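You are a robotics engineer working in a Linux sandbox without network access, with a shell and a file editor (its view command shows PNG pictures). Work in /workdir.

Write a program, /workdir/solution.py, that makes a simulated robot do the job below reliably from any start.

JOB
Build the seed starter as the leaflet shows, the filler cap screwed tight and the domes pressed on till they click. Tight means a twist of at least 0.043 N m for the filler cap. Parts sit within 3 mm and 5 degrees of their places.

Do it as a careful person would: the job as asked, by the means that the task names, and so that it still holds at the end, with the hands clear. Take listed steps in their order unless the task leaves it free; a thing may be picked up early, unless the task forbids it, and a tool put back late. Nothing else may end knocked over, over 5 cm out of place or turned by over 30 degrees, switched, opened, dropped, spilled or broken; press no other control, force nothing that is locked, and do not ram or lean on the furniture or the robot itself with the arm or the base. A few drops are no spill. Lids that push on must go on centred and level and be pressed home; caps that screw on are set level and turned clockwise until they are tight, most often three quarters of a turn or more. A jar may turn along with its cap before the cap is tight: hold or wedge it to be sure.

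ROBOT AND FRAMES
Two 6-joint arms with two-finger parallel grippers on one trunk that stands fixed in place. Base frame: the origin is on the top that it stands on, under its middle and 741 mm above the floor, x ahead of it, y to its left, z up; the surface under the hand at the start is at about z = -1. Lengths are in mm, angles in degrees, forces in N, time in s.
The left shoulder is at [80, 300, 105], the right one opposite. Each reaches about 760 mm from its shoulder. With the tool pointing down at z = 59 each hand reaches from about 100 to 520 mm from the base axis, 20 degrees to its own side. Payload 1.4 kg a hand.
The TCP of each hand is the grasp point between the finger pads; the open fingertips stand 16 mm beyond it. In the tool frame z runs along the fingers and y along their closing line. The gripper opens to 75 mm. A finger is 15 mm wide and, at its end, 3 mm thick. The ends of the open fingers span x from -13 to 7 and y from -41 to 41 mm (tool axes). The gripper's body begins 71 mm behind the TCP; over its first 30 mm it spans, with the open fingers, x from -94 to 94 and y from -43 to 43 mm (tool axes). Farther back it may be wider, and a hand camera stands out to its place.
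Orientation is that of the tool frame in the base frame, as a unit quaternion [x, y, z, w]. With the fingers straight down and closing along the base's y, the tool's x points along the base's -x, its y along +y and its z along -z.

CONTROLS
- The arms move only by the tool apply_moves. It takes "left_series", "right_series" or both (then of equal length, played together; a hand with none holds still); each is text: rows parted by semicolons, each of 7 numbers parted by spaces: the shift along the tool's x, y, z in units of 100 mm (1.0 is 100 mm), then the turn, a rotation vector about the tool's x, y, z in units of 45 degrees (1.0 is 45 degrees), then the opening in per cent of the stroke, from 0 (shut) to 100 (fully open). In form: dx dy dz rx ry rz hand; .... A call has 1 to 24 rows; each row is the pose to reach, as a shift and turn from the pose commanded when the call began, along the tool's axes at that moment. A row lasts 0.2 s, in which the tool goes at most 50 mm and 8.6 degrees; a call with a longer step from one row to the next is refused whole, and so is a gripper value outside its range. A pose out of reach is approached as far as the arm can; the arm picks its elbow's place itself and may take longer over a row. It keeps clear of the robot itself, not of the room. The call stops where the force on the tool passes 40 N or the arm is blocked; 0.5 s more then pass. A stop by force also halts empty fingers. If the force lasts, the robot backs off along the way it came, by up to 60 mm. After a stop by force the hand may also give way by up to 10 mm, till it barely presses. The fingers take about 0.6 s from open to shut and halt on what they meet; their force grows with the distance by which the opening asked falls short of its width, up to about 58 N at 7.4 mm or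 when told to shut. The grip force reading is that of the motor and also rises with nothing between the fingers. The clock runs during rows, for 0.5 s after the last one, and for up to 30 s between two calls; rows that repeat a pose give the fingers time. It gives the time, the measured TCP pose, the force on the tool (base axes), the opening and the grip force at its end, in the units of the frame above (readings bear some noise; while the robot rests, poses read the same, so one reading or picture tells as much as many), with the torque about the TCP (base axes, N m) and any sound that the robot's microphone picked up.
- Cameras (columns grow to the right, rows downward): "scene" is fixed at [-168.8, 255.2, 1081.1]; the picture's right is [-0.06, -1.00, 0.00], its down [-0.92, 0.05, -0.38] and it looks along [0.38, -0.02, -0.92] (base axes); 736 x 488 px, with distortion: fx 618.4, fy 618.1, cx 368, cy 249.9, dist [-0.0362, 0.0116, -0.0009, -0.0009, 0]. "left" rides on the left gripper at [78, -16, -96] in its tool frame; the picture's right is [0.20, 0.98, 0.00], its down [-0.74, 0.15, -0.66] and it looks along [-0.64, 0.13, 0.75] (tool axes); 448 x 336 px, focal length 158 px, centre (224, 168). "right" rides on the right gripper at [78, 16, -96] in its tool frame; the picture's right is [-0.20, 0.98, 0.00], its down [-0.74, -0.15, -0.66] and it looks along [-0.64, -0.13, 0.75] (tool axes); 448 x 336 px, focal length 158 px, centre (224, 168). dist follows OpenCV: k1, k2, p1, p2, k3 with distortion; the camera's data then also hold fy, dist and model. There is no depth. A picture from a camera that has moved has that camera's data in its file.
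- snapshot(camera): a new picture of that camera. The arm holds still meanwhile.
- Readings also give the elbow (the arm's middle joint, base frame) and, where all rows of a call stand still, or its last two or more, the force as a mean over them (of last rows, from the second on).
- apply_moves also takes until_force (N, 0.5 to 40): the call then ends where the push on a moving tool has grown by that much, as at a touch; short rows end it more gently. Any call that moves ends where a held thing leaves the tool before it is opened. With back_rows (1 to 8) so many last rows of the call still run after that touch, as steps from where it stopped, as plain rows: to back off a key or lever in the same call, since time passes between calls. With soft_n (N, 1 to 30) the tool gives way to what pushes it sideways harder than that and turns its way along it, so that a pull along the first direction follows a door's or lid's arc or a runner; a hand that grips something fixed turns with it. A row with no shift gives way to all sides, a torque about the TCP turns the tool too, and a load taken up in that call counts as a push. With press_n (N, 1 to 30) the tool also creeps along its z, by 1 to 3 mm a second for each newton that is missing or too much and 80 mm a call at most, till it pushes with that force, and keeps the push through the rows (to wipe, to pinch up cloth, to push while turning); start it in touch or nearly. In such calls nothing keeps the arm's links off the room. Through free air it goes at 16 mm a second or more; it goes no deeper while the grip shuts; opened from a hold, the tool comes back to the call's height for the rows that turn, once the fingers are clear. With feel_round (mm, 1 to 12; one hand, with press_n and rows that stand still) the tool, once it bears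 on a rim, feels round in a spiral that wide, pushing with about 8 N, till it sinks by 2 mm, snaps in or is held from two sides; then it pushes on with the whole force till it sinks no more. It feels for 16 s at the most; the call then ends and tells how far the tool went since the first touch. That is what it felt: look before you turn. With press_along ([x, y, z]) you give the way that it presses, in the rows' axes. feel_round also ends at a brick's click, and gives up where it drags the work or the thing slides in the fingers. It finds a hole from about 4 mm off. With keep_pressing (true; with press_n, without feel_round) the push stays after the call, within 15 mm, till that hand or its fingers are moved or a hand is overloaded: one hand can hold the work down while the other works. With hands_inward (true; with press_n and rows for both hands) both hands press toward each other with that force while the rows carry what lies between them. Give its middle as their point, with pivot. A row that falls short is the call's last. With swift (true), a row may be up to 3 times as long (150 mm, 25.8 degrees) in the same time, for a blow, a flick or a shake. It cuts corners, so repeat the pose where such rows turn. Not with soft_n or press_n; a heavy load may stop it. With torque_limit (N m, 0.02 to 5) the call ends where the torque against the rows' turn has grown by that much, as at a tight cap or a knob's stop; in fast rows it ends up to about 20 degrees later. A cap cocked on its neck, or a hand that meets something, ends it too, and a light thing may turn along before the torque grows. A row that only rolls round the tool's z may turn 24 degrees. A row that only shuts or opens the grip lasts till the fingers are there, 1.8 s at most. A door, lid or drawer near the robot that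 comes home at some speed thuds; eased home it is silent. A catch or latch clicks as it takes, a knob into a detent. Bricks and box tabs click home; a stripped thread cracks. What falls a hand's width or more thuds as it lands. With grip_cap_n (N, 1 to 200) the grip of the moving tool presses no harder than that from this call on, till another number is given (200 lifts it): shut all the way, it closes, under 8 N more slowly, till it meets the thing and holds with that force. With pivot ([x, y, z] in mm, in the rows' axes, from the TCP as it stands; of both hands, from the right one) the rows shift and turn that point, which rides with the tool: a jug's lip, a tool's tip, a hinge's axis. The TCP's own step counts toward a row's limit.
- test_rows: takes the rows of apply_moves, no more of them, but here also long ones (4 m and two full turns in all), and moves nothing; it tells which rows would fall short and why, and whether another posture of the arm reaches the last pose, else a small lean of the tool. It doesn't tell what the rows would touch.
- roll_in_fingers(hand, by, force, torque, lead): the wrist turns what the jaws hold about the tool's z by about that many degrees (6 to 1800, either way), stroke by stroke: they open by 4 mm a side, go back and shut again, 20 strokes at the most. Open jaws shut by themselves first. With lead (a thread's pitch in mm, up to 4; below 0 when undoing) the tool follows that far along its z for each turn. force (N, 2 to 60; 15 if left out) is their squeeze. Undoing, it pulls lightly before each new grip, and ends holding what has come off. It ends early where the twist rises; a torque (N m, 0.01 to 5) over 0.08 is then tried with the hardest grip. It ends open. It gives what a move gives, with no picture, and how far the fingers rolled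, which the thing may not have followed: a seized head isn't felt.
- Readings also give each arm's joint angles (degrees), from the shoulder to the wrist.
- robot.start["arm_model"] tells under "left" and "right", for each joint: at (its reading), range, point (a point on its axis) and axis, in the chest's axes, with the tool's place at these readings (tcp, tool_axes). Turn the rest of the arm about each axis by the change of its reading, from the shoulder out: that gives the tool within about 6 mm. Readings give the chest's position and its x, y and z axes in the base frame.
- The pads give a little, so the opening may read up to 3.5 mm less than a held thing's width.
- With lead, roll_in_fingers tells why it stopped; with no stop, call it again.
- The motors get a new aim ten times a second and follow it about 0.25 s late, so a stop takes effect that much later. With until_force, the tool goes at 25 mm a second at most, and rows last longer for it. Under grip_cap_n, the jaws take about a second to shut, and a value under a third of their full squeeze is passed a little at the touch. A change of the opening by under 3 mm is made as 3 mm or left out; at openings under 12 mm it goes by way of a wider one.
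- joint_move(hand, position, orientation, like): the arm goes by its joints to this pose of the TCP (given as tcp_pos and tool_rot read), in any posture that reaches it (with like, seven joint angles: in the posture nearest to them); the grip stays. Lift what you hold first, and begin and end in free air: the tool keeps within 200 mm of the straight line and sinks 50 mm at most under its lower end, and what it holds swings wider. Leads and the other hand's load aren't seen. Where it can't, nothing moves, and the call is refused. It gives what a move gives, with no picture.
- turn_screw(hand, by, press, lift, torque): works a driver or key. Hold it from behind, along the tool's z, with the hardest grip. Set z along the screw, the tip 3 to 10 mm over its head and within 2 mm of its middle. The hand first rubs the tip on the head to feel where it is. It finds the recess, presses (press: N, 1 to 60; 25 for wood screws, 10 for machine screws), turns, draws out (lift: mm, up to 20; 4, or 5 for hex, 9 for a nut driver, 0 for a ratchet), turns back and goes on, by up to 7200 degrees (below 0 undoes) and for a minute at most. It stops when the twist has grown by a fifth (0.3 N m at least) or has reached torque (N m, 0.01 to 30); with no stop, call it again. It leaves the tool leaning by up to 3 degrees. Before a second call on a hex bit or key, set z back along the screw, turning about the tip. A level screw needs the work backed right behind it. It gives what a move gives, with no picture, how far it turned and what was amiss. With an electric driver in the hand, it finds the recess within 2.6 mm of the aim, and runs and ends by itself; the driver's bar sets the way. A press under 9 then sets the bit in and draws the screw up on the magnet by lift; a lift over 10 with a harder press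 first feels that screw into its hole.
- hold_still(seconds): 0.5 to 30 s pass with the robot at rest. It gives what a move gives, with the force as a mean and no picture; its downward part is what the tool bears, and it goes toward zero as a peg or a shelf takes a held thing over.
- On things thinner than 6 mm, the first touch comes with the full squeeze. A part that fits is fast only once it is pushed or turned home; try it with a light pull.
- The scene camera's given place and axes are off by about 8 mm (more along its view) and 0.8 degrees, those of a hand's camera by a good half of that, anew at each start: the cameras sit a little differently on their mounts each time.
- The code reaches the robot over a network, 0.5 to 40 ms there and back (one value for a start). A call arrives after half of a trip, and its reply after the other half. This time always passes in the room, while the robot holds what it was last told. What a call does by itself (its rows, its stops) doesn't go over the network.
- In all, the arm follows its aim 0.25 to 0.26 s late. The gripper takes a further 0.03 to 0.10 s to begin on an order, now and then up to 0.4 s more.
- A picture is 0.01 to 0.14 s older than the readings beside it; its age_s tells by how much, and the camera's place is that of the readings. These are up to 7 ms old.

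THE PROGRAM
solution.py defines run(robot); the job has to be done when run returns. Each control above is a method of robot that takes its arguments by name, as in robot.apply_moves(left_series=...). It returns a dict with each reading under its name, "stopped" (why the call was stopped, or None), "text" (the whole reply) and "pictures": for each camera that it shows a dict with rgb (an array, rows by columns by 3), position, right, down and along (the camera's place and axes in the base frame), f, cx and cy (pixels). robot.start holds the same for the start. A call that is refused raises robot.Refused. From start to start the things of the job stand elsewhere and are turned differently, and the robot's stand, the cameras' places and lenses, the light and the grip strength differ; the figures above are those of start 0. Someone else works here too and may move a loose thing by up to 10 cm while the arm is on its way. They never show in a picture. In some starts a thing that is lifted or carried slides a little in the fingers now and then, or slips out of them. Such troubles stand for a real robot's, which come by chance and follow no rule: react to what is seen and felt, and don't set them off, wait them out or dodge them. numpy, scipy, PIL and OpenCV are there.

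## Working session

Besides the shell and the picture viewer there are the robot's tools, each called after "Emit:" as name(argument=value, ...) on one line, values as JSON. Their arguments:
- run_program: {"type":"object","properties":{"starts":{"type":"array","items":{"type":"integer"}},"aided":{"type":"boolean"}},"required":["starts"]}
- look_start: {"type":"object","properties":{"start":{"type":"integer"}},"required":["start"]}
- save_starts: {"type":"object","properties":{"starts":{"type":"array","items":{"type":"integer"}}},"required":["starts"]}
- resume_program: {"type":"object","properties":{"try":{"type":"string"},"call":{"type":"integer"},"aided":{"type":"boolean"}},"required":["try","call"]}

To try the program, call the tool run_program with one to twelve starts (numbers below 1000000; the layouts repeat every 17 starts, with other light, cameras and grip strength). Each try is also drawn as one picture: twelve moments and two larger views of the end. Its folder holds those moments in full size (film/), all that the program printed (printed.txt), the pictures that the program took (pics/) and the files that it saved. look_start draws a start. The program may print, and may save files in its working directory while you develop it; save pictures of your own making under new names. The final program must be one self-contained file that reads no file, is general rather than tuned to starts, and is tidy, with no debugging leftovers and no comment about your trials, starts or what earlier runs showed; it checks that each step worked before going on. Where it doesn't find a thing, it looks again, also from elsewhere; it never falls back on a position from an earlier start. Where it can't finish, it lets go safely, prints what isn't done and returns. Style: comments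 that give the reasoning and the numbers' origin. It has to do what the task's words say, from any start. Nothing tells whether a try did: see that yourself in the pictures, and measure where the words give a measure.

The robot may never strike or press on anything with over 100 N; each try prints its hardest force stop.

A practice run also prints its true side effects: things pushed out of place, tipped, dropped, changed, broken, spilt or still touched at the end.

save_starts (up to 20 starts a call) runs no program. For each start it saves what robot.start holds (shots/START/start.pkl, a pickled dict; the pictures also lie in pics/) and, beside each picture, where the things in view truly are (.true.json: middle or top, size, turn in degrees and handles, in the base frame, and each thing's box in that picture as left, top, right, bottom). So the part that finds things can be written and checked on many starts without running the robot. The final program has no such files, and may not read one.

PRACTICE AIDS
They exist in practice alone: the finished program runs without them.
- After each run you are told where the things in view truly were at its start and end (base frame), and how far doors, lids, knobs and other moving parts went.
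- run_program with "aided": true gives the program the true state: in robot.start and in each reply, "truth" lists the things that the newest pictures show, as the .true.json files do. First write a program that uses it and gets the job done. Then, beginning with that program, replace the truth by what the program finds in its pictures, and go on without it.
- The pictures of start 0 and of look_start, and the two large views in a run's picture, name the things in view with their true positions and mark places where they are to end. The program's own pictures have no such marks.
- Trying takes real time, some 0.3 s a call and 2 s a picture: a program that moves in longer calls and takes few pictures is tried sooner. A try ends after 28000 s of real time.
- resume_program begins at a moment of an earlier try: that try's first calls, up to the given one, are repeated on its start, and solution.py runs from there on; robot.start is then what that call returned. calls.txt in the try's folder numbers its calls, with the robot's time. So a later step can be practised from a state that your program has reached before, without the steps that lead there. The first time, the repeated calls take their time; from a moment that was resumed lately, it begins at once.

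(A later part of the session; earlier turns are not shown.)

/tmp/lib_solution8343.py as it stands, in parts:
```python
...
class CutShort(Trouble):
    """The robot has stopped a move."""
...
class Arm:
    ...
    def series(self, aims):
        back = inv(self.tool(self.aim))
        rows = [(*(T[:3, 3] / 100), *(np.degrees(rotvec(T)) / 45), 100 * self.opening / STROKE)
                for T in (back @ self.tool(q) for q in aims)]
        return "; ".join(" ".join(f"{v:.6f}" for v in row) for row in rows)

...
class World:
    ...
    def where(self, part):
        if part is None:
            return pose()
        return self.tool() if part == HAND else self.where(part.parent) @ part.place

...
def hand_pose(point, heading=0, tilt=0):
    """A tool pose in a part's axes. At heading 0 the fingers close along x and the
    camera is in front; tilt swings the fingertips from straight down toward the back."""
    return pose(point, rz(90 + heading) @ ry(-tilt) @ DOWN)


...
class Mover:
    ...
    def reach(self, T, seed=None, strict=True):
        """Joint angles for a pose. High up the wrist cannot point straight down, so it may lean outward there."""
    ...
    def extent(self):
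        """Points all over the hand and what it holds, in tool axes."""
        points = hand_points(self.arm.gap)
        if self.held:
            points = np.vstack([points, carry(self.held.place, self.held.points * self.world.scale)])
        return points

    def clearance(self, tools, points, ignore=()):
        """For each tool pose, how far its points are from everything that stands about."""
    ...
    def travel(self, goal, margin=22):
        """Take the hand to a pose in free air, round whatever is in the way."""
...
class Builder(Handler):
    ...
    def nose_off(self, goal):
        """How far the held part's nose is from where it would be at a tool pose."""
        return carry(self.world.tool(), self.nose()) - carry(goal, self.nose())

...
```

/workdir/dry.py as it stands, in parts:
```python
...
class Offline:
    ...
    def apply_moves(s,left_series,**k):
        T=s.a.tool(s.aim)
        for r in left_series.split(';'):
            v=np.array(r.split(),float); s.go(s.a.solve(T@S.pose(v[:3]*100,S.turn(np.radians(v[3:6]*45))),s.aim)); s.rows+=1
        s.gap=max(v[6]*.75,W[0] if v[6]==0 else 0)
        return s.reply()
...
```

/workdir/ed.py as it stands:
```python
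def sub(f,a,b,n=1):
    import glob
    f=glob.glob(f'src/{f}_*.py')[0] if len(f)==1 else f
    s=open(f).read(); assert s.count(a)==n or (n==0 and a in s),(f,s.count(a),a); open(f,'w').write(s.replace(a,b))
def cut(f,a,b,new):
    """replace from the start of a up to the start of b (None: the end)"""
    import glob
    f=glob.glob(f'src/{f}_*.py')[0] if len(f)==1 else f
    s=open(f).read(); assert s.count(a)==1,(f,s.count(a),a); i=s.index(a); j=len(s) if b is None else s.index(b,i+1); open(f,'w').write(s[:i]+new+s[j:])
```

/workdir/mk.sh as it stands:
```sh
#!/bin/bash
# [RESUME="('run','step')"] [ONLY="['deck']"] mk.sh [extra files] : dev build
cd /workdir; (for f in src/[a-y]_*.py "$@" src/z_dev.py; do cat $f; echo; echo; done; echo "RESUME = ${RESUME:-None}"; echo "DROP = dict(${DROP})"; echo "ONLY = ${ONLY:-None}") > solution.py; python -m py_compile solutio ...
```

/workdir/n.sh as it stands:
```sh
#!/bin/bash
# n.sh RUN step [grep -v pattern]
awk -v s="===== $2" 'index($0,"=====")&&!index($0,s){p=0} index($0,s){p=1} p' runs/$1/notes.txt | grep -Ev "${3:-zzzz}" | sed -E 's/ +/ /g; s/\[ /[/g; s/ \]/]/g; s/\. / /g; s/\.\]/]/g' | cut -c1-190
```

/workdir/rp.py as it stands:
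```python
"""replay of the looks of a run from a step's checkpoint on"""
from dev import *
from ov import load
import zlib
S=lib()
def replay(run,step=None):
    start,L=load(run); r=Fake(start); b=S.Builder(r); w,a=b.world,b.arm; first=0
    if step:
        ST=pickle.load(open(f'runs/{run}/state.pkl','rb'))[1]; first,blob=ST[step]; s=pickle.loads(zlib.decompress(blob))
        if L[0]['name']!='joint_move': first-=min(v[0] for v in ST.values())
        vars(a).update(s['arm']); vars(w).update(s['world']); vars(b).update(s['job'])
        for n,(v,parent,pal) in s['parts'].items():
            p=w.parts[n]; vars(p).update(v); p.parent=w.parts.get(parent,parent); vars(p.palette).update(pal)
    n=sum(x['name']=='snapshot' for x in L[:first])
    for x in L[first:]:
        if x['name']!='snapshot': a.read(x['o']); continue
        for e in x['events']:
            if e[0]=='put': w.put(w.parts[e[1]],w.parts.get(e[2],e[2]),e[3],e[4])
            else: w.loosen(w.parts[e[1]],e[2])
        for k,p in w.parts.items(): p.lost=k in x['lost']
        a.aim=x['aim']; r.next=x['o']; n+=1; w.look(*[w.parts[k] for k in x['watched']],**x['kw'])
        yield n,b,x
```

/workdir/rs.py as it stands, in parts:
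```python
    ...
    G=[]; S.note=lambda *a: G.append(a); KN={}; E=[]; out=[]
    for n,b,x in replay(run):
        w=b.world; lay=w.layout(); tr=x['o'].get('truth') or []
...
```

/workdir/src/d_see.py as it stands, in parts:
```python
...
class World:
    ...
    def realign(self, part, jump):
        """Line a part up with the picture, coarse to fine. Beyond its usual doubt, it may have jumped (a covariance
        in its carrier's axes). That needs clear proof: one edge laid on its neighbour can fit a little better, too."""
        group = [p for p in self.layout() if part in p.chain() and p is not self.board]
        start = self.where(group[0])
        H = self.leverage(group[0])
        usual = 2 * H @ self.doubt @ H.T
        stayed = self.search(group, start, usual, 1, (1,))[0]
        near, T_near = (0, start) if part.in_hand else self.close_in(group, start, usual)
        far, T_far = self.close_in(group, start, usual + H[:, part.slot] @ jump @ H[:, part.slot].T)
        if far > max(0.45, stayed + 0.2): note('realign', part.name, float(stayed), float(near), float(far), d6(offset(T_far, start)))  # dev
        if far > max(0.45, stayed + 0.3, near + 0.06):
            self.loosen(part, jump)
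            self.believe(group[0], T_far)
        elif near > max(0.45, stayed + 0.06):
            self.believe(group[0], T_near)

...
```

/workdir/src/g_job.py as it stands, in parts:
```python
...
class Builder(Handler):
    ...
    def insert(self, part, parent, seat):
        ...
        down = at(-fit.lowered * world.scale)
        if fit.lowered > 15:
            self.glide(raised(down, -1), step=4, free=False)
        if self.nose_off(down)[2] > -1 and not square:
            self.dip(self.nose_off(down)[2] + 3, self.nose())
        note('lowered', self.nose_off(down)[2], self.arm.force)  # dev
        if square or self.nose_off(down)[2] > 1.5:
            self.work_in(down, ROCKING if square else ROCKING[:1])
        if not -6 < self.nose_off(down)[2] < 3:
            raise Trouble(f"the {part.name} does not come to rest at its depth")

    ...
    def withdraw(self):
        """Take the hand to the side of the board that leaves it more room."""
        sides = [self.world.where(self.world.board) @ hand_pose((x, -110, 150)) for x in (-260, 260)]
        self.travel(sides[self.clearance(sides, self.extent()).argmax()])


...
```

```bash
cd /workdir && cat src/a_geom.py src/b_kit.py src/c_arm.py
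```

```text
from collections import namedtuple
from itertools import product
from operator import itemgetter

import cv2
import numpy as np
from scipy.linalg import block_diag
from scipy.ndimage import gaussian_filter, maximum_filter1d
from scipy.spatial.transform import Rotation

# ---------------------------------------------------------------- poses
# A pose is a 4 x 4 matrix. Lengths are in mm; angles are in degrees wherever
# they are written as numbers, and in radians inside rotation vectors.

X, Y, Z = np.eye(3)
first_item = itemgetter(0)


def turn(w):
    return cv2.Rodrigues(np.asarray(w, float))[0]


def rotvec(R):
    return cv2.Rodrigues(np.ascontiguousarray(R[:3, :3]))[0].ravel()


def rx(a):
    return turn(X * np.radians(a))


def ry(a):
    return turn(Y * np.radians(a))


def rz(a):
    return turn(Z * np.radians(a))


def pose(p=(0, 0, 0), R=None):
    T = np.eye(4)
    T[:3, 3] = p
    if R is not None:
        T[:3, :3] = R
    return T


def inv(T):
    return pose(-T[:3, :3].T @ T[:3, 3], T[:3, :3].T)


def carry(T, points):
    return np.asarray(points, float) @ T[:3, :3].T + T[:3, 3]


def nudged(T, d):
    """T shifted by d[:3] and turned about its own origin by d[3:], in the outer axes."""
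    return pose(T[:3, 3] + d[:3], turn(d[3:]) @ T[:3, :3])


def offset(T, start):
    """The d for which nudged(start, d) is T."""
    return np.r_[T[:3, 3] - start[:3, 3], rotvec(T[:3, :3] @ start[:3, :3].T)]


def raised(T, mm):
    return pose(mm * Z) @ T


def norm(v):
    return np.linalg.norm(v, axis=-1)


def unit(v):
    return v / np.maximum(norm(v), 1e-9)[..., None]


def yaw_of(T):
    return np.degrees(np.arctan2(T[1, 0], T[0, 0]))


def tilt_of(T):
    return np.degrees(np.arccos(np.clip(T[2, 2], -1, 1)))


def wrap(a, period=360):
    return (a + period / 2) % period - period / 2


# ---------------------------------------------------------------- solids

SPACING = 2.5  # mm between the points on an edge: two or three pixels at working distance


class Solid:
    """A profile swept round an upright axis, along circles or along rectangles.

    A ring is (radius, z) or (half length, half width, z). The rings run with
    the material on their left: out along the bottom, up the outside, in over
    the top and down the inside. Rings listed in mute make no visible edge.
    """

    def __init__(self, centre, rings, mute=(), holes=()):
        self.centre = np.array([*centre, 0.0])
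        self.round = len(rings[0]) == 2
        self.rings = np.array([(r[0], r[-2], r[-1]) for r in rings], float)
        self.holes = holes
        step = np.diff(self.rings[:, [0, 2]], axis=0)
        self.normals = unit(np.c_[step[:, 1], -step[:, 0]])
        top = self.rings.max(axis=0)
        low = self.rings[:, 2].min()
        self.box = self.centre + np.array([[-top[0], -top[1], low], top])
        edges = [self._ring(k) for k in range(len(rings)) if self.rings[k, 0] > 0 and k not in mute]
        if not self.round:
            edges += [self._corners(k) for k in range(len(step)) if abs(step[k, 1]) > SPACING]
        self.edges = np.concatenate(edges)

    @staticmethod
    def _spread(length):
        n = max(1, int(length / SPACING + 0.37))
        return (np.arange(n) + 0.5) / n

    def _ring(self, k):
        """Rows of point, tangent and the normals of the two faces that meet at ring k."""
        a, b, z = self.rings[k]
        if self.round:
            t = 2 * np.pi * self._spread(2 * np.pi * max(a, 7))
            out = np.c_[np.cos(t), np.sin(t), 0 * t]
            points = a * out
        else:
            sides = [(X, a, b), (Y, b, a), (-X, a, b), (-Y, b, a)]
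            spans = [(2 * self._spread(2 * half) - 1) * half for _, _, half in sides]
            points = np.vstack([d * far + np.outer(t, np.cross(Z, d)) for (d, far, _), t in zip(sides, spans)])
            out = np.vstack([np.tile(d, (len(t), 1)) for (d, _, _), t in zip(sides, spans)])
        faces = self.normals[[max(k - 1, 0), min(k, len(self.normals) - 1)]]
        return np.stack([points + self.centre + z * Z, np.cross(Z, out)] + [out * n[0] + Z * n[1] for n in faces], 1)

    def _corners(self, k):
        """The upright edges. Long ones get no more points than short ones, or they would outvote the ends."""
        (a, b, z0), (_, _, z1) = self.rings[k:k + 2]
        side = self.normals[k, 0]
        return np.array([[self.centre + (i * a, j * b, z0 + t * (z1 - z0)), Z, i * side * X, j * side * Y]
                         for i in (-1, 1) for j in (-1, 1) for t in self._spread(min(abs(z1 - z0), 40))])

    def outline(self, eye):
        """Points and tangents of the edges that face the eye, and for each the
        way out of the solid if it lies on the silhouette (else zero)."""
        P, T, N1, N2 = self.edges.transpose(1, 0, 2)
        view = unit(eye - P)
        c1, c2 = (view * N1).sum(1), (view * N2).sum(1)
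        rows = [np.stack([P, T, (N1 + N2) * (c1 * c2 < 0)[:, None]], 1)[np.maximum(c1, c2) > 0]]
        e = eye - self.centre
        for k, (nr, nz) in enumerate(self.normals if self.round else ()):
            (r0, _, z0), (r1, _, z1) = self.rings[k:k + 2]
            if nr < 0.05 or abs(graze := (nr * r0 + nz * (z0 - e[2])) / (nr * norm(e[:2]) + 1e-9)) >= 1:
                continue
            t = self._spread(np.hypot(r1 - r0, z1 - z0))[:, None]
            for a in np.arctan2(e[1], e[0]) + np.arccos(graze) * np.array([-1, 1]):
                out = np.array([np.cos(a), np.sin(a), 0])
                along = (r1 - r0) * out + (z1 - z0) * Z
                points = self.centre + r0 * out + z0 * Z + t * along
                rows.append(np.stack([points, unit(along) + 0 * t, nr * out + nz * Z + 0 * t], 1))
        return np.concatenate(rows)

    def distance(self, points):
        """How far points are from the solid, taken as its widest ring at all heights; below 0 inside."""
        def beside(half):
            d = np.abs(p[:, :2]) - half
            return norm(p[:, :2]) - half[0] if self.round else norm(np.maximum(d, 0)) + np.minimum(d.max(1), 0)

        p = points - self.centre
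        side = beside(self.box[1, :2] - self.centre[:2])
        over = np.maximum(self.box[0, 2] - p[:, 2], p[:, 2] - self.box[1, 2])
        d = np.hypot(np.maximum(side, 0), np.maximum(over, 0)) + np.minimum(np.maximum(side, over), 0)
        if not self.round and len(self.rings) > 4:
            d = np.maximum(d, np.minimum(-beside(self.rings[-2, :2]), p[:, 2] - self.rings[-1, 2]))
        return d

    def first_hit(self, eye, rays):
        """How far along each ray (in its own lengths) the solid is first met; inf for a miss."""
        found = np.full(len(rays), np.inf)
        rays = np.where(np.abs(rays) < 1e-9, 1e-9, rays)
        slabs = (self.box[:, None] + [[[-0.1]], [[0.1]]] - eye) / rays
        near = np.maximum(slabs.min(0).max(1), 0) <= slabs.max(0).min(1)
        if not near.any():
            return found
        e, d = eye - self.centre, rays[near]
        best = found[near]
        for r0, r1 in zip(self.rings, self.rings[1:]):
            if r0[2] == r1[2]:
                t = (r0[2] - e[2]) / d[:, 2]
                xy = e[:2] + t[:, None] * d[:, :2]
                within = [norm(xy) < r[0] if self.round else (np.abs(xy) < r[:2]).all(1) for r in (r0, r1)]
                met = within[0] != within[1]
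                for x, radius in self.holes:
                    met &= norm(xy - (x, 0)) > radius
                best = np.where(met & (t > 0) & (t < best), t, best)
                continue
            if self.round:
                slope = (r1[0] - r0[0]) / (r1[2] - r0[2])
                radius = r0[0] + slope * (e[2] - r0[2])
                a = d[:, 0] ** 2 + d[:, 1] ** 2 - (slope * d[:, 2]) ** 2
                b = d[:, :2] @ e[:2] - radius * slope * d[:, 2]
                disc = b * b - a * (e[:2] @ e[:2] - radius ** 2)
                met = disc > 0
                both = [(-b + s * np.sqrt(np.abs(disc))) / a for s in (-1, 1)]
            else:
                walls = (np.array([[-r0[:2]], [r0[:2]]]) - e[:2]) / d[:, :2]
                both = [walls.min(0).max(1), walls.max(0).min(1)]
                met = both[0] < both[1]
            for t in both:
                z = e[2] + t * d[:, 2]
                best = np.where(met & ((z - r0[2]) * (z - r1[2]) < 0) & (t > 0) & (t < best), t, best)
        found[near] = best
        return found


def block(centre, a, b, z0, z1, **more):
    return Solid(centre, [(0, 0, z0), (a, b, z0), (a, b, z1), (0, 0, z1)], **more)


def well(centre, a, b, wall, z0, z1, floor, **more):
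    """An open box with the inner half sizes a and b."""
    A, B = a + wall, b + wall
    return Solid(centre, [(0, 0, z0), (A, B, z0), (A, B, z1), (a, b, z1), (a, b, floor), (0, 0, floor)], **more)


# ---------------------------------------------------------------- the kit
# The shapes were measured from hand camera pictures, for a tank 250 mm long.
# All parts share one scale, which is measured at run time. Each part's origin
# is under its middle; x runs along the tank toward the filler neck, y toward
# the mast's socket.

USUAL_SCALE = 0.97
HOLES = (-88.0, -26.0, 36.0)  # x of the deck's pod holes
NECK_X = 95.1
SOCKET = np.array([0.0, 66.6, 73.1])  # mouth of the tank's mast socket
BAY = np.array([88.1, 0.0, 13.0])  # mouth of the tank's pump bay
LAMP_SLEEVE = np.array([0.0, 37.7, 0.0])  # mouth of the lamp head's sleeve

SHAPES = {
    "board": [block((0, -55.2), 350.3, 150.1, -9, 0), block((251.2, -155.4), 96, 35, 0, 42.2),
              block((251.2, -60.4), 96, 25, 0, 20), well((-190.3, 45), 11.4, 7, 7.4, 0, 35.2, 0.5, mute=[4])],
    "tank": [well((0, 0), 119.5, 49.5, 5.5, 0, 75, 5, mute=[4]),
             well(BAY[:2], 18.8, 15.7, 3.9, 5, BAY[2], 5.1, mute=[1, 4]),
             well(SOCKET[:2], 10.6, 6.6, 5, 0, SOCKET[2], 30, mute=[4])],
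    "pump": [block((0, 0), 17.3, 14.5, 0, 29.7), Solid((0, 0), [(0, 29.7), (6.4, 29.7), (6.4, 64), (0, 64)])],
    "deck": [block((0, 0), 125, 55, 7.8, 12.2, holes=[(x, 19.3) for x in HOLES]),
             Solid((NECK_X, 0), [(0, 12.2), (13, 12.2), (13, 31.9), (8.6, 32.2), (8.6, 12.2)], mute=[4])]
            + [Solid((x, 0), [(20, 12.2), (19.2, 12.2), (18.8, 8), (20, 8)], mute=[0, 3]) for x in HOLES],
    "cap": [Solid((0, 0), [(0, 0.3), (17.5, 0.3), (17.3, 14.7), (0, 15.5)])],
    "basket": [Solid((0, 0), [(0, 0), (12, 0), (18, 40.4), (25.1, 40.4), (25.1, 48.6), (20.6, 48.6), (20.6, 54.1),
                              (19.4, 55.1), (15.8, 55.1), (10, 3), (0, 3)], mute=[5, 7, 9])],
    "pellet": [Solid((0, 0), [(0, 0), (10.1, 0), (14.1, 40.5), (14.2, 58.2), (3, 58.2), (0, 58.2)], mute=[2])],
    "dome": [Solid((0, 0), [(0, 0), (24.4, 0), (24.4, 19.9), (20.8, 26.4), (12.1, 30.3), (0, 31)])],
    "mast": [block((0, 0), 9.3, 6, 0, 200), block((0, 0), 10, 5.3, 0, 200, mute=[1, 2])],
    "lamp": [block((0, -29.6), 100, 19.3, 0, 14.2), block((0, 8.5), 12.1, 20.8, 2, 13.9),
             block(LAMP_SLEEVE[:2], 14.3, 10.4, 0, 28)],
}

# Name, shape, rough colour (red, green, blue) and the spot (x, y, z, turn) at
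# which the kit is laid out on its board. A spot only says where to look
# first: no part is touched before it has been seen.
PACKING = [
    ("tank", "tank", (105, 130, 108), (0, 0, 0, 0)),
    ("pump", "pump", (50, 90, 150), (-190.3, -155.2, 0, 0)),
    ("deck", "deck", (200, 190, 170), (0, -143.5, 0, 0)),
    ("cap", "cap", (35, 60, 110), (-190.3, -65.2, 0, 0)),
    ("yellow basket", "basket", (160, 135, 30), (185, -155.6, 2, 0)),
    ("purple basket", "basket", (80, 40, 95), (251, -155.6, 2, 0)),
    ("orange basket", "basket", (180, 80, 25), (317, -155.6, 2, 0)),
    ("mast", "mast", None, (-190.3, 45, 0, 0)),
    ("lamp", "lamp", (200, 190, 170), (-283.3, -54.9, 0, -90)),
]
PACKING += [(f"pellet {i + 1}", "pellet", (70, 48, 32), (185 + 66 * i, -60.5, 0, 0)) for i in range(3)]
PACKING += [(f"dome {i + 1}", "dome", (160, 165, 155), (185 + 66 * i, 34.7, 0, 0)) for i in range(3)]

# The leaflet's steps in their order: the part, what it goes on, and its seat there.
BASKETS = ("yellow basket", "purple basket", "orange basket")
STEPS = [("pump", "tank", (BAY[0], 0, 5.1)), ("deck", "tank", (0, 0, 67.2)), ("cap", "deck", (NECK_X, 0, 19.5))]
STEPS += [(name, "deck", (x, 0, -28.2)) for name, x in zip(BASKETS, HOLES)]
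STEPS += [(f"pellet {i + 1}", name, (0, 0, 3.7)) for i, name in enumerate(BASKETS)]
STEPS += [(f"dome {i + 1}", name, (0, 0, 48.8)) for i, name in enumerate(BASKETS)]
STEPS += [("mast", "tank", (0, SOCKET[1], 30)), ("lamp", "mast", (0, -LAMP_SLEEVE[1], 176))]

# The turn after which a part looks the same again; 0 for the round ones.
SYMMETRY = {"board": 360, "tank": 360, "pump": 360, "deck": 360, "mast": 180, "lamp": 360,
            "cap": 0, "basket": 0, "pellet": 0, "dome": 0}

# The ways in which a fallen part may lie on a level surface other than upright, and
# those in which a long one may lean on something, as turns from upright.
FALLEN = {"pump": [rx(90), ry(90)], "basket": [ry(72), ry(180)], "pellet": [ry(86), ry(180)],
          "cap": [ry(180)], "dome": [ry(180)], "mast": [rx(90), ry(90)]}
LEANING = dict.fromkeys(("deck", "lamp"), [rx(-55), rx(-25), rx(25), rx(55), ry(-18), ry(18)])
LEANING["mast"] = [rx(65), rx(35)]

# ---------------------------------------------------------------- the hand

STROKE = 75.0
# The hand camera's rated place on the tool; its true place is found at run time.
MOUNT = pose((78.6, -16.2, -97.3), Rotation.from_matrix(
    [[0.2028, -0.7387, -0.6428], [0.9792, 0.1530, 0.1331], [0.0, -0.6565, 0.7543]]).as_matrix())
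# A finger's corners as tool x, distance outward from its pad, tool z, measured
# from pictures at several openings: back root, back of the tip, front of the
# tip (inside, outside), knee, outer root, inner root.
FINGER = np.array([[-69.25, 3.24, -58.08], [-9.67, 0, 10.72], [5.75, -0.11, 16.31], [5.75, 3.08, 16.31],
                   [7.57, 7.29, -13.36], [6.21, 24.16, -50.93], [7.82, 3.18, -59.03]])
# Its cross-sections from the tip back: z at the front and back, x at the front and back, inner and outer face.
FINGER_SECTIONS = [(16.3, 10.7, 5.8, -9.7, 0, 3.1), (-13.4, -13.4, 7.6, -30.5, 1.2, 7.3),
                   (-51, -51, 8, -63, 2.9, 24.2), (-70, -70, 8, -75, 3.3, 25.5)]


def finger_hulls(gap):
    """Corners of the convex pieces of both fingers, in tool axes."""
    cuts = [np.array([(x, gap / 2 + y, z) for x, z in ((xf, zf), (xb, zb)) for y in (y0, y1)])
            for zf, zb, xf, xb, y0, y1 in FINGER_SECTIONS]
    return [np.vstack(pair) * (1, side, 1) for pair in zip(cuts, cuts[1:]) for side in (-1, 1)]


def finger_outline(gap):
    """Points, tangents and outward ways on the fingers' silhouettes, in tool axes."""
    rows = []
    for side in (-1, 1):
        corners = (FINGER + (0, gap / 2, 0)) * (1, side, 1)
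        sees_pad = gap > (15 if side > 0 else 40)
        edges = [(2, 3, 0, 2), (3, 4, 0, 10), (4, 5, 0, 20)]
        edges += [(0, 1, 0.25, 26), (1, 2, 0, 3)] if sees_pad else [(6, 2, 0.2, 20)] if 5 < gap < 25 else []
        for a, b, begin, n in edges:
            t = begin + (1 - begin) * (np.arange(n)[:, None] + 0.5) / n
            along = corners[b] - corners[a]
            points = corners[a] + t * along
            rows.append(np.stack([points, unit(along) + 0 * t, points - corners.mean(0)], 1))
    return np.concatenate(rows)


def lattice(low, high, step):
    """Points all over the surface of a box."""
    counts = np.maximum(2, np.ceil((np.array(high) - low) / step).astype(int) + 1)
    index = np.indices(counts).reshape(3, -1).T
    index = index[((index == 0) | (index == counts - 1)).any(1)]
    return low + index / (counts - 1) * (np.array(high) - low)


# The gripper's body, its motor, the camera and the camera's bracket.
BODY = np.vstack([lattice((-94, -48, -110), (10, 48, -66), 24), lattice((-80, -36, -200), (-8, 36, -110), 30),
                  lattice((58, -38, -122), (98, 6, -76), 22), lattice((10, -30, -150), (60, 10, -110), 40)])


def hand_points(gap):
    """Points all over the hand, in tool axes, for keeping it clear of things.
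    The fingers' backs need 30 % more room than they seem to."""
    t = np.linspace(0, 1, 6, endpoint=False)[:, None, None]
    fingers = np.vstack([(h[:4] + t * (h[4:] - h[:4])).reshape(-1, 3) for h in finger_hulls(gap)])
    fingers[:, 0] += 0.3 * np.minimum(fingers[:, 0], 0)
    return np.vstack([BODY, fingers])
# ---------------------------------------------------------------- the arm

class Trouble(Exception):
    """A step did not go as planned; the caller looks again and tries anew."""


class Slipped(Trouble):
    """The held part has left the fingers."""


class CutShort(Trouble):
    """The robot has stopped a move."""


JOINTS = [0, 1, 3, 4, 5, 6]  # the third of the seven readings is a fixed joint
STIFFNESS = np.radians([80, 80, 80, 10, 10, 10])  # N m per degree, from pressing on the table
ROW_MM, ROW_DEGREES = 48.0, 8.3  # just under what one row may do


class Arm:
    """The left arm as its motors see it: kinematics, aims, readings and friction.

    A joint is a soft spring with dry friction. It stays put until its aim is
    a degree or so ahead and then trails it by about that much. This lag is
    learnt on the way and added to the aims.
    """

    def __init__(self, robot):
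        self.robot = robot
        model = robot.start["arm_model"]["left"]
        chest = np.array(robot.start["chest position"])
        self.zero = np.array(model["at"])[JOINTS]
        self.limits = np.array(model["range"])[JOINTS]
        self.limits[1, 0] = -39  # leant much farther back, the arm meets the robot's trunk
        self.points = np.array(model["point"])[JOINTS] + chest
        self.axes = unit(np.array(model["axis"])[JOINTS])
        self.home = pose(model["tcp"] + chest, Rotation.from_matrix(np.array(model["tool_axes"]).T).as_matrix())
        self.lags = np.zeros((6, 2))  # per joint: bias, and friction beyond the usual
        self.lag_doubt = np.tile(np.diag([0.2, 0.3]) ** 2, (6, 1, 1))
        self.opening = STROKE
        self.least_gap = -np.inf  # while something is held: under this the fingers have lost it
        self.sounds = ""
        self.read(robot.start)
        self.aim = self.q.copy()
        self.aim_known = False

    def frames(self, q):
        """The tool's pose, and a point and the axis of each joint."""
        R, t = np.eye(3), np.zeros(3)
        points, axes = np.empty((6, 3)), np.empty((6, 3))
        for i, angle in enumerate(np.radians(q - self.zero)):
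            points[i], axes[i] = R @ self.points[i] + t, R @ self.axes[i]
            R = R @ turn(self.axes[i] * angle)
            t = points[i] - R @ self.points[i]
        return pose(t, R) @ self.home, points, axes

    def tool(self, q):
        return self.frames(q)[0]

    def jacobian(self, q, point=(0, 0, 0)):
        """Shift and turn of a point of the tool for one degree of each joint."""
        T, points, axes = self.frames(q)
        return np.radians(np.vstack([np.cross(axes, carry(T, point) - points).T, axes.T]))

    def solve(self, T, seed=None):
        """Joint angles for a tool pose, elbow up; None if there are none."""
        if seed is None:
            bearing = np.degrees(np.arctan2(*(T[:2, 3] - self.points[0, :2])[::-1]))
            heading = np.degrees(np.arctan2(-T[0, 1], T[1, 1]))
            seed = [-bearing, 10, 100, 55, 90, wrap(heading - bearing)]
        q = np.array(seed, float)
        weights = np.array([1, 1, 1, 200, 200, 200.0])
        for _ in range(40):
            miss = offset(T, self.tool(q)) * weights
            if norm(miss) < 0.005:
                return q
            J = self.jacobian(q) * weights[:, None]
            step = np.linalg.solve(J.T @ J + 1e-3 * np.eye(6), J.T @ miss)
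            q += step * min(1, 25 / np.abs(step).max())
        return None

    def room(self, q):
        """Degrees to the nearest joint limit."""
        return -np.inf if q is None else min((q - self.limits[:, 0]).min(), (self.limits[:, 1] - q).min())

    def gravity(self, q):
        """Torque of the arm's weight on each joint, from rough link masses."""
        T, P, axes = self.frames(q)
        masses = np.array([0, 1.4, 1.0, 0.45, 0.4, 0.8])
        centres = np.array([P[0], (P[1] + P[2]) / 2, (P[2] + P[3]) / 2, (P[3] + P[4]) / 2, P[5],
                            carry(T, (-30, -2, -100))])
        moments = np.cumsum((masses[:, None] * centres)[::-1], 0)[::-1] - np.cumsum(masses[::-1])[::-1, None] * P
        return 9.81e-3 * (np.cross(moments, -Z) * axes).sum(1)

    def lag(self, q, way):
        """How far the aims must lead for the joints to slide the given ways (-1 to 1)."""
        usual = np.array([0.5, 0.3 + 0.14 * abs(self.gravity(q)[1]), 1.15, 1.3, 1.2, 0.9])
        return self.lags[:, 0] + way * (usual + self.lags[:, 1])

    def learn_lag(self, before, way):
        """Kalman update of the lags from a free move whose joints last slid the given ways."""
        surprise = self.aim - self.q - self.lag(self.q, way)
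        self.lag_doubt += np.diag([0.03, 0.02]) ** 2 * (1 + np.abs(self.q - before).max() / 3)
        for j in np.flatnonzero((way != 0) & (np.abs(surprise) < 0.9)):
            h = np.array([1, way[j]])
            gain = self.lag_doubt[j] @ h / (h @ self.lag_doubt[j] @ h + 0.18 ** 2)
            self.lags[j] += gain * surprise[j]
            self.lag_doubt[j] -= np.outer(gain, h @ self.lag_doubt[j])

    def read(self, reply):
        angles = np.array(reply["left_joint angles"])[JOINTS]
        T = pose(reply["left_tcp_pos"], Rotation.from_quat(reply["left_tool_rot"]).as_matrix())
        # Angles and pose are rounded separately, so together they tell a little more.
        weights = np.array([0.2, 0.2, 0.2, 40, 40, 40])
        J = self.jacobian(angles) * weights[:, None]
        self.q = angles + np.linalg.solve(J.T @ J + np.eye(6), J.T @ (offset(T, self.tool(angles)) * weights))
        self.gap = reply["left_finger_gap"]
        self.force = np.array(reply["left_force"])
        self.moment = np.array(reply["left_moment"])
        self.reply = reply
        self.sounds += str(reply.get("heard") or "")

    def retake(self, q):
        """Rows count from the commanded pose, which a stop changes. Only joint_move sets it outright."""
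        T = self.tool(q)
        try:
            self.read(self.robot.joint_move(hand="left", position=T[:3, 3].tolist(), like=np.insert(q, 2, 0).tolist(),
                                            orientation=Rotation.from_matrix(T[:3, :3]).as_quat().tolist()))
        except self.robot.Refused:
            self.aim = self.q.copy()
            return
        self.aim = q.copy()
        self.aim_known = not self.reply["stopped"]

    def series(self, aims):
        back = inv(self.tool(self.aim))
        rows = [(*(T[:3, 3] / 100), *(np.degrees(rotvec(T)) / 45), 100 * self.opening / STROKE)
                for T in (back @ self.tool(q) for q in aims)]
        return "; ".join(" ".join(f"{v:.6f}" for v in row) for row in rows)

    def send(self, aims, **options):
        """Run through the aims, one a row, with more rows put in where a step is too long."""
        rows = [self.aim]
        for q in np.clip(aims, self.limits[:, 0] + 0.3, self.limits[:, 1] - 0.3):
            last = rows[-1]
            d = offset(self.tool(q), self.tool(last))
            n = int(max(norm(d[:3]) / ROW_MM, np.degrees(norm(d[3:])) / ROW_DEGREES)) + 1
            rows += [last + (q - last) * (i + 1) / n for i in range(n)]
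        for first in range(1, len(rows), 24):
            some = rows[first:first + 24]
            reply = self.robot.apply_moves(left_series=self.series(some), **options)
            self.read(reply)
            self.aim = some[-1]
            why = reply["stopped"] or next((key for key in reply if "out of reach" in key), None)
            if why:
                self.aim, self.aim_known = self.q.copy(), False
            if self.gap < self.least_gap or "left the tool" in str(why):
                raise Slipped("it has slipped from the fingers")
            if why:
                raise CutShort(f"the move was cut short: {why}")
```

```bash
cd /workdir && cat > /tmp/e.py <<'EOF'
from ed import *
sub('d','''        if far > max(0.45, stayed + 0.3, near + 0.06):
''','''        proof = min(0.3, 0.35 * stayed) if part.in_hand else 0.3  # the bare mast never scores high
        if far > max(0.45, stayed + proof, near + 0.06):
''')
sub('g','''        if not -6 < self.nose_off(down)[2] < 3:
''','''        # The smooth mast may have slid through the fingers unseen; the look after letting go settles that.
        if not -6 < self.nose_off(down)[2] < (7 if part.kind == "mast" else 3):
''')
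sub('g','''        sides = [self.world.where(self.world.board) @ hand_pose((x, -110, 150)) for x in (-260, 260)]
        self.travel(sides[self.clearance(sides, self.extent()).argmax()])
''','''        sides = [self.world.where(self.world.board) @ hand_pose((x, -110, 150)) for x in (-260, 260, -220, 220)]
        room = self.clearance(sides, self.extent()) - [100 * (self.reach(T, strict=False) is None) for T in sides]
        self.travel(sides[room.argmax()])
''')
EOF
PYTHONPATH=. python /tmp/e.py && ./mk.sh && cat t9.py && ./n.sh 027_start52 lamp 'guess|settle' | cut -c1-200 | tail -8; grep -n "===== mast" runs/027_start52/notes.txt | head -2
```

```text
import sys,pickle,zlib,numpy as np
import solution as S
from solution import *
def at(run,step):
    st=pickle.load(open(f'runs/{run}/state.pkl','rb'))
    class R: start=st[0]
    b=S.Builder(R); S._restore(b,zlib.decompress(st[1][step][1])); return b
if __name__=='__main__':
  for run in sys.argv[1:]:
    b=at(run,'deck'); w=b.world; p=w.parts['deck']; seat=raised(w.spot(w.parts['tank'],(0,0,67.2)),2)
    print(run,w.scale)
    for i,(width,spot,hs,ts) in enumerate(GRIPS['deck'][1][:2]):
        for t in ts:
            for h in hs[:1]:
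                g=Grip(hand_pose(np.array(spot)*w.scale+FINGERTIP*Z,h,t),width*w.scale)
                o=[]
                for T,op in((w.where(p)@g.tool,g.width+14),(seat@g.tool,g.width+8)):
                    o+=[round(b.comfort(T,op,p),1),b.clearance([T],hand_points(op),[p]),round(min(b.spares_foot(T),b.spares_foot(backed(T)))),round(b.room(b.solve(T)))]
                print(i,t,h,*o)
[665] probe -15.69 [4.9 1.5 4]
[666] lowered -0.10 [4.5 1.8 3.2]
[667] pushed -0.59 [-2.9 -1.2 7.3]
[671] realign board 0.47 0.66 0.71 [-3.2 0.9 -1.2 -0.1 0.1 -1.2]
[671] realign lamp 0.61 0.77 0.84 [0.8 1.1 -1.7 -0 -1.1 -1.1]
[671] look#156 0.70 | err [1.6 -0.9 1.3] true 386 431 220 tilt 3 yaw -89
[671] at lamp 321.58 0.62 0.60
[671] sits 0.62 0.68 0.06
357:[383] ===== mast call 383
421:[465] ===== mast call 465
```

```bash
cd /workdir && cat > /tmp/e.py <<'EOF'
from ed import *
sub('c','''            reply = self.robot.apply_moves(left_series=self.series(some), **options)
''','''            try:
                reply = self.robot.apply_moves(left_series=self.series(some), **options)
            except self.robot.Refused as refusal:
                raise CutShort(f"the move was refused: {refusal}") from refusal
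''')
EOF
PYTHONPATH=. python /tmp/e.py && grep -n CutShort src/*.py && RESUME="('027_start52','mast')" ./mk.sh; ls runs/027_start52
```

```text
src/c_arm.py:11:class CutShort(Trouble):
src/c_arm.py:154:                raise CutShort(f"the move was refused: {refusal}") from refusal
src/c_arm.py:163:                raise CutShort(f"the move was cut short: {why}")
calls.txt
film
film.png
log.pkl
notes.txt
pics
printed.txt
solution.py
state.pkl
```

Emit:
resume_program(try="027_start52", call=383, aided=true)

```text
start 52: the program ran to its end; ended at 846 s after 77 calls; force stops 0; side effects: none; picture: runs/028_start52/film.png
truly, at the start (base frame, mm): mini pump middle [202.0, 606.0, 39.0], turned -87.0 degrees; pod deck middle [222.0, 422.0, 23.0], turned -87.0 degrees; yellow pod basket middle [219.0, 241.0, 36.0], turned -87.0 degrees; peat pellet middle [311.0, 245.0, 36.0], turned -87.0 degrees; purple pod basket middle [222.0, 177.0, 36.0], turned -87.0 degrees; peat pellet middle [314.0, 181.0, 36.0], turned -87.0 degrees; orange pod basket middle [225.0, 113.0, 36.0], turned -87.0 degrees; peat pellet middle [317.0, 117.0, 36.0], turned -87.0 degrees; lamp mast middle [397.0, 615.0, 105.0], turned -87.0 degrees; lamp head middle [295.0, 702.0, 21.0], turned -177.0 degrees; filler cap middle [289.0, 610.0, 15.0], turned -87.0 degrees; pod dome middle [404.0, 250.0, 23.0], turned -87.0 degrees; pod dome middle [407.0, 185.0, 23.0], turned -87.0 degrees; pod dome middle [410.0, 121.0, 23.0], turned -87.0 degrees; planter tank middle [373.0, 429.0, 44.0], turned -87.0 degrees; potting board middle [308.0, 426.0, 24.0], turned -87.0 degrees
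truly, at the end (base frame, mm): pod deck middle [361.0, 428.0, 90.0], turned -88.0 degrees; yellow pod basket middle [358.0, 514.0, 74.0], turned -153.0 degrees; peat pellet middle [359.0, 513.0, 79.0], turned -36.0 degrees; orange pod basket middle [363.0, 392.0, 74.0], turned 2.0 degrees; peat pellet middle [362.0, 392.0, 79.0], turned -25.0 degrees; lamp mast middle [425.0, 431.0, 135.0], turned -87.0 degrees; lamp head middle [386.0, 430.0, 221.0], turned -87.0 degrees; filler cap middle [365.0, 335.0, 101.0], turned 67.0 degrees; pod dome middle [358.0, 514.0, 110.0], turned 76.0 degrees; pod dome middle [361.0, 454.0, 110.0], turned -28.0 degrees; pod dome middle [363.0, 392.0, 110.0], turned 15.0 degrees; linen napkin middle [353.0, -94.0, 16.0], its own corners [[374.0, -79.0, -1.0], [395.0, -175.0, 2.0], [415.0, -169.0, 20.0], [359.0, 40.0, -1.0]], 28% lying open; potting board middle [308.0, 426.0, 24.0], turned -87.0 degrees; guest tray leaflet middle [602.0, -111.0, 132.0], turned -87.0 degrees; planter tank middle [373.0, 429.0, 44.0], turned -87.0 degrees; seed starter leaflet middle [588.0, 374.0, 132.0], turned -87.0 degrees
The seed starter is built.
77 calls 17 pics 206 s cpu 9
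```

```bash
cd /workdir && grep -v -E 'guess|settle' runs/028_start52/notes.txt | cut -c1-200 | head -70
```

```text
[0] ===== mast call 383
[0] grip 40.80 [-47.7  32.7  58.7  69.1  71.3 -41.9]
[3] look#1 0.85 | err [ 0.   0.9 -0.1] true 397 615 105 tilt 0 yaw -87
[3] at mast 61.02 0.87 0.50
[5] look#2 0.84 | err [ 0.1  0.8 -0.1] true 397 615 105 tilt 0 yaw -87
[5] at mast 63.90 0.78 0.50
[10] look#3 0.88 mast:37/0.82/0.50 | err [ 1.  -0.3 -0.3] true 395 615 155 tilt 0 yaw -87
[10] in hand [-0.2 -0.4 -0.4 -0.1 -0.2 -0.4] 18.50
[12] look#4 0.89 mast:37/0.85/0.50 | err [ 0.7  0.5 -1. ] true 424 431 200 tilt 1 yaw -88
[12] at deck 76.97 0.99 0.80
[14] look#5 0.86 mast:37/0.86/0.50 | err [ 1.4 -0.  -1.2] true 407 439 181 tilt 14 yaw -89
[19] touch [ 3.8  2.8 -3.6] [11.  -8.6  0.2] [-2.4 -0.7  2.6]
[20] slid [-1.4  1.8 -3.8] [11.1 -8.7  1.1] [6.1 0.6 1.5]
[21] half [ 0.3  1.9 -6.6] [ 6.8 -4.4 -0. ] [-3.5 -2.1 -4.3]
[22] upright [  0.2   1.  -12.2] [ 0.4 -0.3 -0. ] [-4.8 -1.1 -4.5]
[23] look#6 0.86 mast:30/0.85/0.50 | err [ 0.9 -0.4 -0.9] true 426 432 165 tilt 1 yaw -88
[23] probe -12.02 [-4.8 -1.1 -4.5]
[24] lowered 0.02 [5.1 2.6 2.6]
[25] pushed -0.82 [-1.7 -1.1  5.6]
[29] look#7 0.87 | err [-0.5  0.3  0.1] true 427 431 134 tilt 0 yaw -88
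[29] at mast 54.70 0.85 0.50
[29] sits 0.85 0.06 0.03
[29] ===== lamp call 412
[29] turn round 40.25 [192.1 474.7] -77.33 0.06 [ 32.8 -28.8  18.5] 12.00
[31] look#8 0.87 | err [ 0.2 -0.5  0.2] true 295 702 21 tilt 0 yaw -177
[31] at lamp 201.61 0.85 0.61
[33] look#9 0.86 | err [ 0.2 -0.5  0.2] true 295 702 21 tilt 0 yaw -177
[33] at lamp 205.14 0.85 0.61
[40] look#10 0.78 lamp:168/0.85/0.64 | err [ 1.   0.1 -0.5] true 296 704 52 tilt 1 yaw -177
[40] in hand [-0.5 -0.2 -0.2  0.3  0.8  0. ] 38.30
[43] look#11 0.48 lamp:168/0.70/0.58 tank:87/0.19/0.83 deck:69/0.36/0.58 | err [1.8 0.9 1. ] true 204 468 36 tilt 2 yaw -78
[47] grip 39.91 [-58.5 -17.4 146.1  23.8  64.9 -39.5]
[47] route by None
[50] look#12 0.81 | err [ 1.3  1.  -0.4] true 204 474 21 tilt 0 yaw -77
[50] at lamp 324.10 0.77 0.67
[52] look#13 0.80 | err [ 1.1  1.1 -0.4] true 204 474 21 tilt 0 yaw -77
[52] at lamp 337.12 0.74 0.63
[58] realign lamp 0.56 0.00 0.88 [-2.2  0.2  0.2 -0.4  1.3 -0.4]
[58] look#14 0.73 lamp:245/0.71/0.61 | err [ 0.9  0.5 -0.9] true 205 475 48 tilt 0 yaw -78
[58] in hand [ 0.1  0.6  0.7  1.3 -0.3  0.2] 27.50
[62] look#15 0.73 lamp:245/0.69/0.62 | err [ 0.5 -0.1 -0.7] true 398 425 261 tilt 13 yaw -88
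[66] touch [ 4.   2.  -3.9] [-13.8   7.2   0.2] [-5.  -1.6 -3.5]
[67] slid [-4.8 -4.  -6.5] [-15.    6.9   1.5] [8.3 0.8 5.3]
[68] half [-1.4 -1.6 -9.5] [-6.2  3.9 -0. ] [5.6 1.1 4.9]
[69] upright [  0.   -1.6 -14.9] [-0.5 -0.5  0.2] [5.  1.1 2.7]
[70] look#16 0.69 lamp:243/0.71/0.60 | err [ 0.9  0.6 -0.4] true 387 429 231 tilt 1 yaw -87
[70] probe -14.84 [5.  1.1 2.7]
[71] lowered -0.35 [4.1 2.2 3.6]
[72] pushed -0.64 [-3.6 -0.3  6.7]
[76] realign board 0.47 0.65 0.68 [-2.4 -0.1 -0.6 -0.2 -0.4 -0.6]
[76] look#17 0.70 | err [ 1.2 -0.9  0.3] true 386 430 221 tilt 3 yaw -87
[76] at lamp 330.38 0.62 0.62
[76] sits 0.62 0.80 0.04
```

View /workdir/runs/028_start52/film.png

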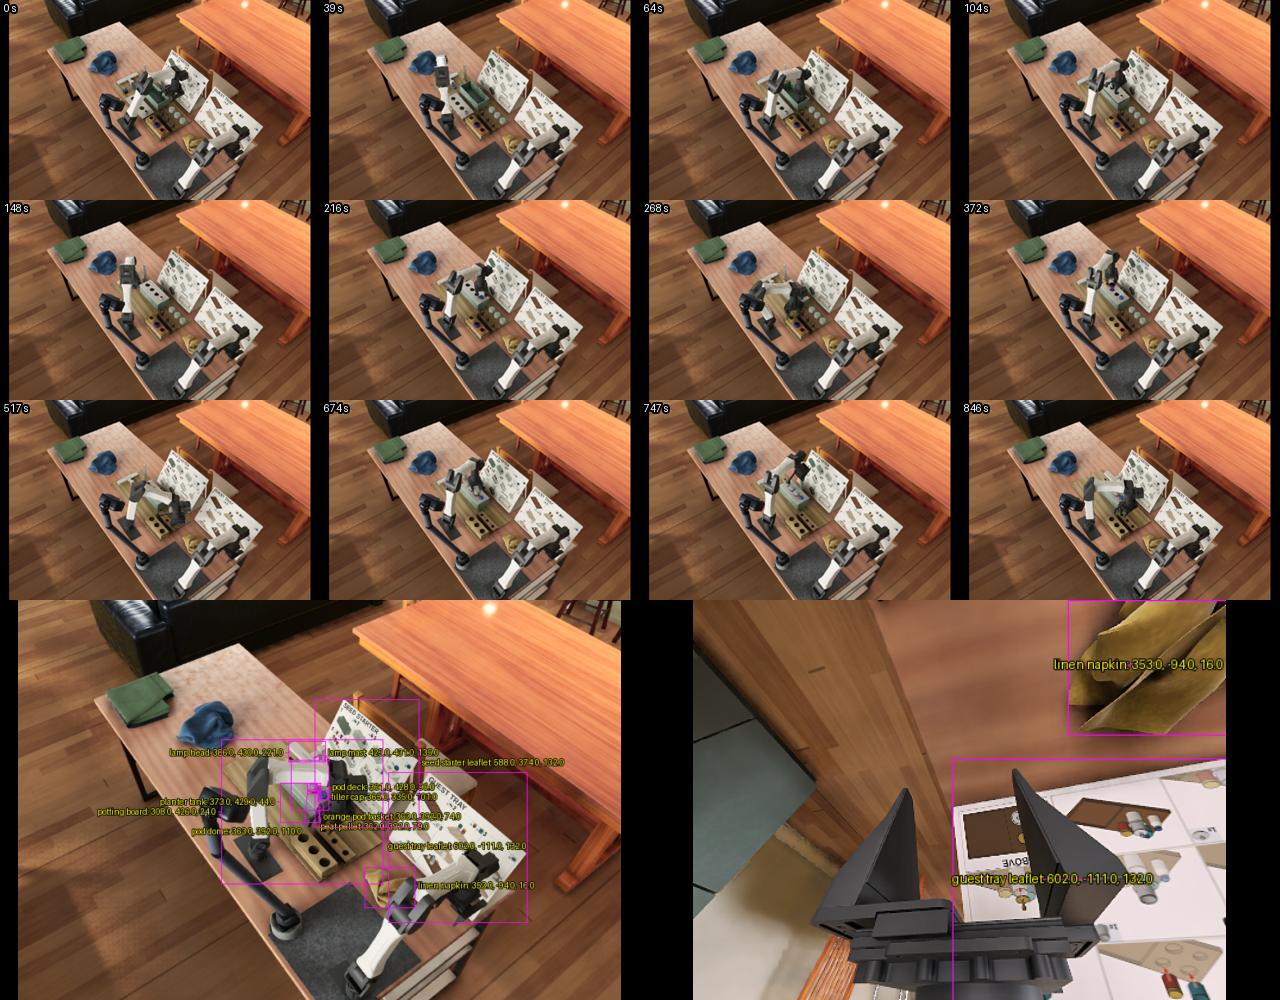

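```bash
cd /workdir && ./mk.sh && sed -e 's/replay(run)/replay(run,"mast")/' -e 's/and w.parts\[.tank.\] in lay:/and true(w.parts["tank"]) is not None:/' -e 's/3.6<S/2.8<S/' rs.py > rs2.py && time (ls runs | grep ^027_ | xargs -P 2 -n 1 python rs2.py | sort)
```

```text
027_start43 [1.04, 1.09, 0.83] 3 #124lamp[1 2 -1] #126lamp[2 2 -1] #127lamp[2 2 -1]
027_start44 [1.06, 1.28, 0.57] 3 #128lamp[2 3 0] #129lamp[2 3 0] #130lamp[2 2 1]
027_start46 [0.94, 0.55, 0.75] 0 
027_start48 [0.71, 0.9, 0.54] 1 #121Jboar0.42>0.76[0 0 -1]
027_start49 nan 0 
027_start50 [0.95, 0.52, 0.56] 1 #124Jboar0.45>0.75[0 0 -2]
027_start51 [1.14, 0.78, 0.71] 0 
027_start52 [1.34, 0.62, 0.9] 2 #144mast[2 0 -2] #150lamp[3 0 0]/workdir/rs2.py:22: RuntimeWarning: Mean of empty slice.
  print(run,np.sqrt((np.array(E)**2).mean(0)).round(2).tolist(),len(out),' '.join(out[:9]).replace('[ ','[').replace('  ',' '),flush=True)
numpy/_core/_methods.py:144: RuntimeWarning: invalid value encountered in scalar divide
  ret = ret.dtype.type(ret / rcount)

real	1m2.181s
user	1m53.764s
sys	0m1.586s
```

```bash
cd /workdir && DROP="mast=0.12,lamp=0.25" RESUME="('027_start52','mast')" ./mk.sh; grep -B6 -A14 slipped runs/027_start46/notes.txt | grep -v guess | cut -c1-170 | head -40
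```

```text
[203] at orange basket 141.94 0.83 0.99
[205] look#57 0.81 | err [ 1.7 -1.8  0.3] true 216 124 34 tilt 0 yaw -87
[205] at orange basket 153.49 0.79 0.99
[205] settle True 0 [ 0.7  0.4  0.1  0.2 -0.2  0.3] -> [ 0.7  0.4  0.1  0.2 -0.2  0.3]
[207] settle True 1 [ 0.3  0.6  1.8 -0.  -0.1  0.2] -> [ 0.1  1.   1.1 -0.1  0.3  0.1]
[209] EXTRA apply_moves {'stopped': 'stopped in row 8 (left hand): the held thing left the tool; the commanded pose is now the measured one', 'stopped in row 8 (left hand
[209] orange basket: it has slipped from the fingers
[212] ===== orange basket call 212
[214] look#58 0.87
[214] sighted board [215.6 126.   28. ] 0 -1 True
```

Emit:
resume_program(try="027_start52", call=383, aided=true)

```text
start 52: the program ran to its end; ended at 987 s after 147 calls; force stops 0; side effects: none; picture: runs/029_start52/film.png
truly, at the start (base frame, mm): mini pump middle [202.0, 606.0, 39.0], turned -87.0 degrees; pod deck middle [222.0, 422.0, 23.0], turned -87.0 degrees; yellow pod basket middle [219.0, 241.0, 36.0], turned -87.0 degrees; peat pellet middle [311.0, 245.0, 36.0], turned -87.0 degrees; purple pod basket middle [222.0, 177.0, 36.0], turned -87.0 degrees; peat pellet middle [314.0, 181.0, 36.0], turned -87.0 degrees; orange pod basket middle [225.0, 113.0, 36.0], turned -87.0 degrees; peat pellet middle [317.0, 117.0, 36.0], turned -87.0 degrees; lamp mast middle [397.0, 615.0, 105.0], turned -87.0 degrees; lamp head middle [295.0, 702.0, 21.0], turned -177.0 degrees; filler cap middle [289.0, 610.0, 15.0], turned -87.0 degrees; pod dome middle [404.0, 250.0, 23.0], turned -87.0 degrees; pod dome middle [407.0, 185.0, 23.0], turned -87.0 degrees; pod dome middle [410.0, 121.0, 23.0], turned -87.0 degrees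; planter tank middle [373.0, 429.0, 44.0], turned -87.0 degrees; potting board middle [308.0, 426.0, 24.0], turned -87.0 degrees
truly, at the end (base frame, mm): pod deck middle [361.0, 428.0, 90.0], turned -87.0 degrees; yellow pod basket middle [357.0, 514.0, 74.0], turned -153.0 degrees; peat pellet middle [358.0, 513.0, 79.0], turned -36.0 degrees; orange pod basket middle [363.0, 393.0, 74.0], turned 3.0 degrees; peat pellet middle [362.0, 392.0, 79.0], turned -25.0 degrees; lamp mast middle [425.0, 431.0, 134.0], turned -87.0 degrees; lamp head middle [386.0, 429.0, 220.0], turned -87.0 degrees; filler cap middle [365.0, 335.0, 101.0], turned 68.0 degrees; pod dome middle [357.0, 514.0, 110.0], turned 77.0 degrees; pod dome middle [361.0, 454.0, 110.0], turned -28.0 degrees; pod dome middle [363.0, 393.0, 110.0], turned 16.0 degrees; linen napkin middle [353.0, -94.0, 16.0], its own corners [[374.0, -79.0, -1.0], [395.0, -175.0, 2.0], [415.0, -169.0, 20.0], [359.0, 40.0, -1.0]], 28% lying open; potting board middle [308.0, 426.0, 24.0], turned -87.0 degrees; guest tray leaflet middle [602.0, -111.0, 132.0], turned -87.0 degrees; planter tank middle [373.0, 429.0, 44.0], turned -87.0 degrees; seed starter leaflet middle [588.0, 374.0, 132.0], turned -87.0 degrees
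mast: let fall for practice
lamp: let fall for practice
The seed starter is built.
147 calls 35 pics 404 s cpu 27
```

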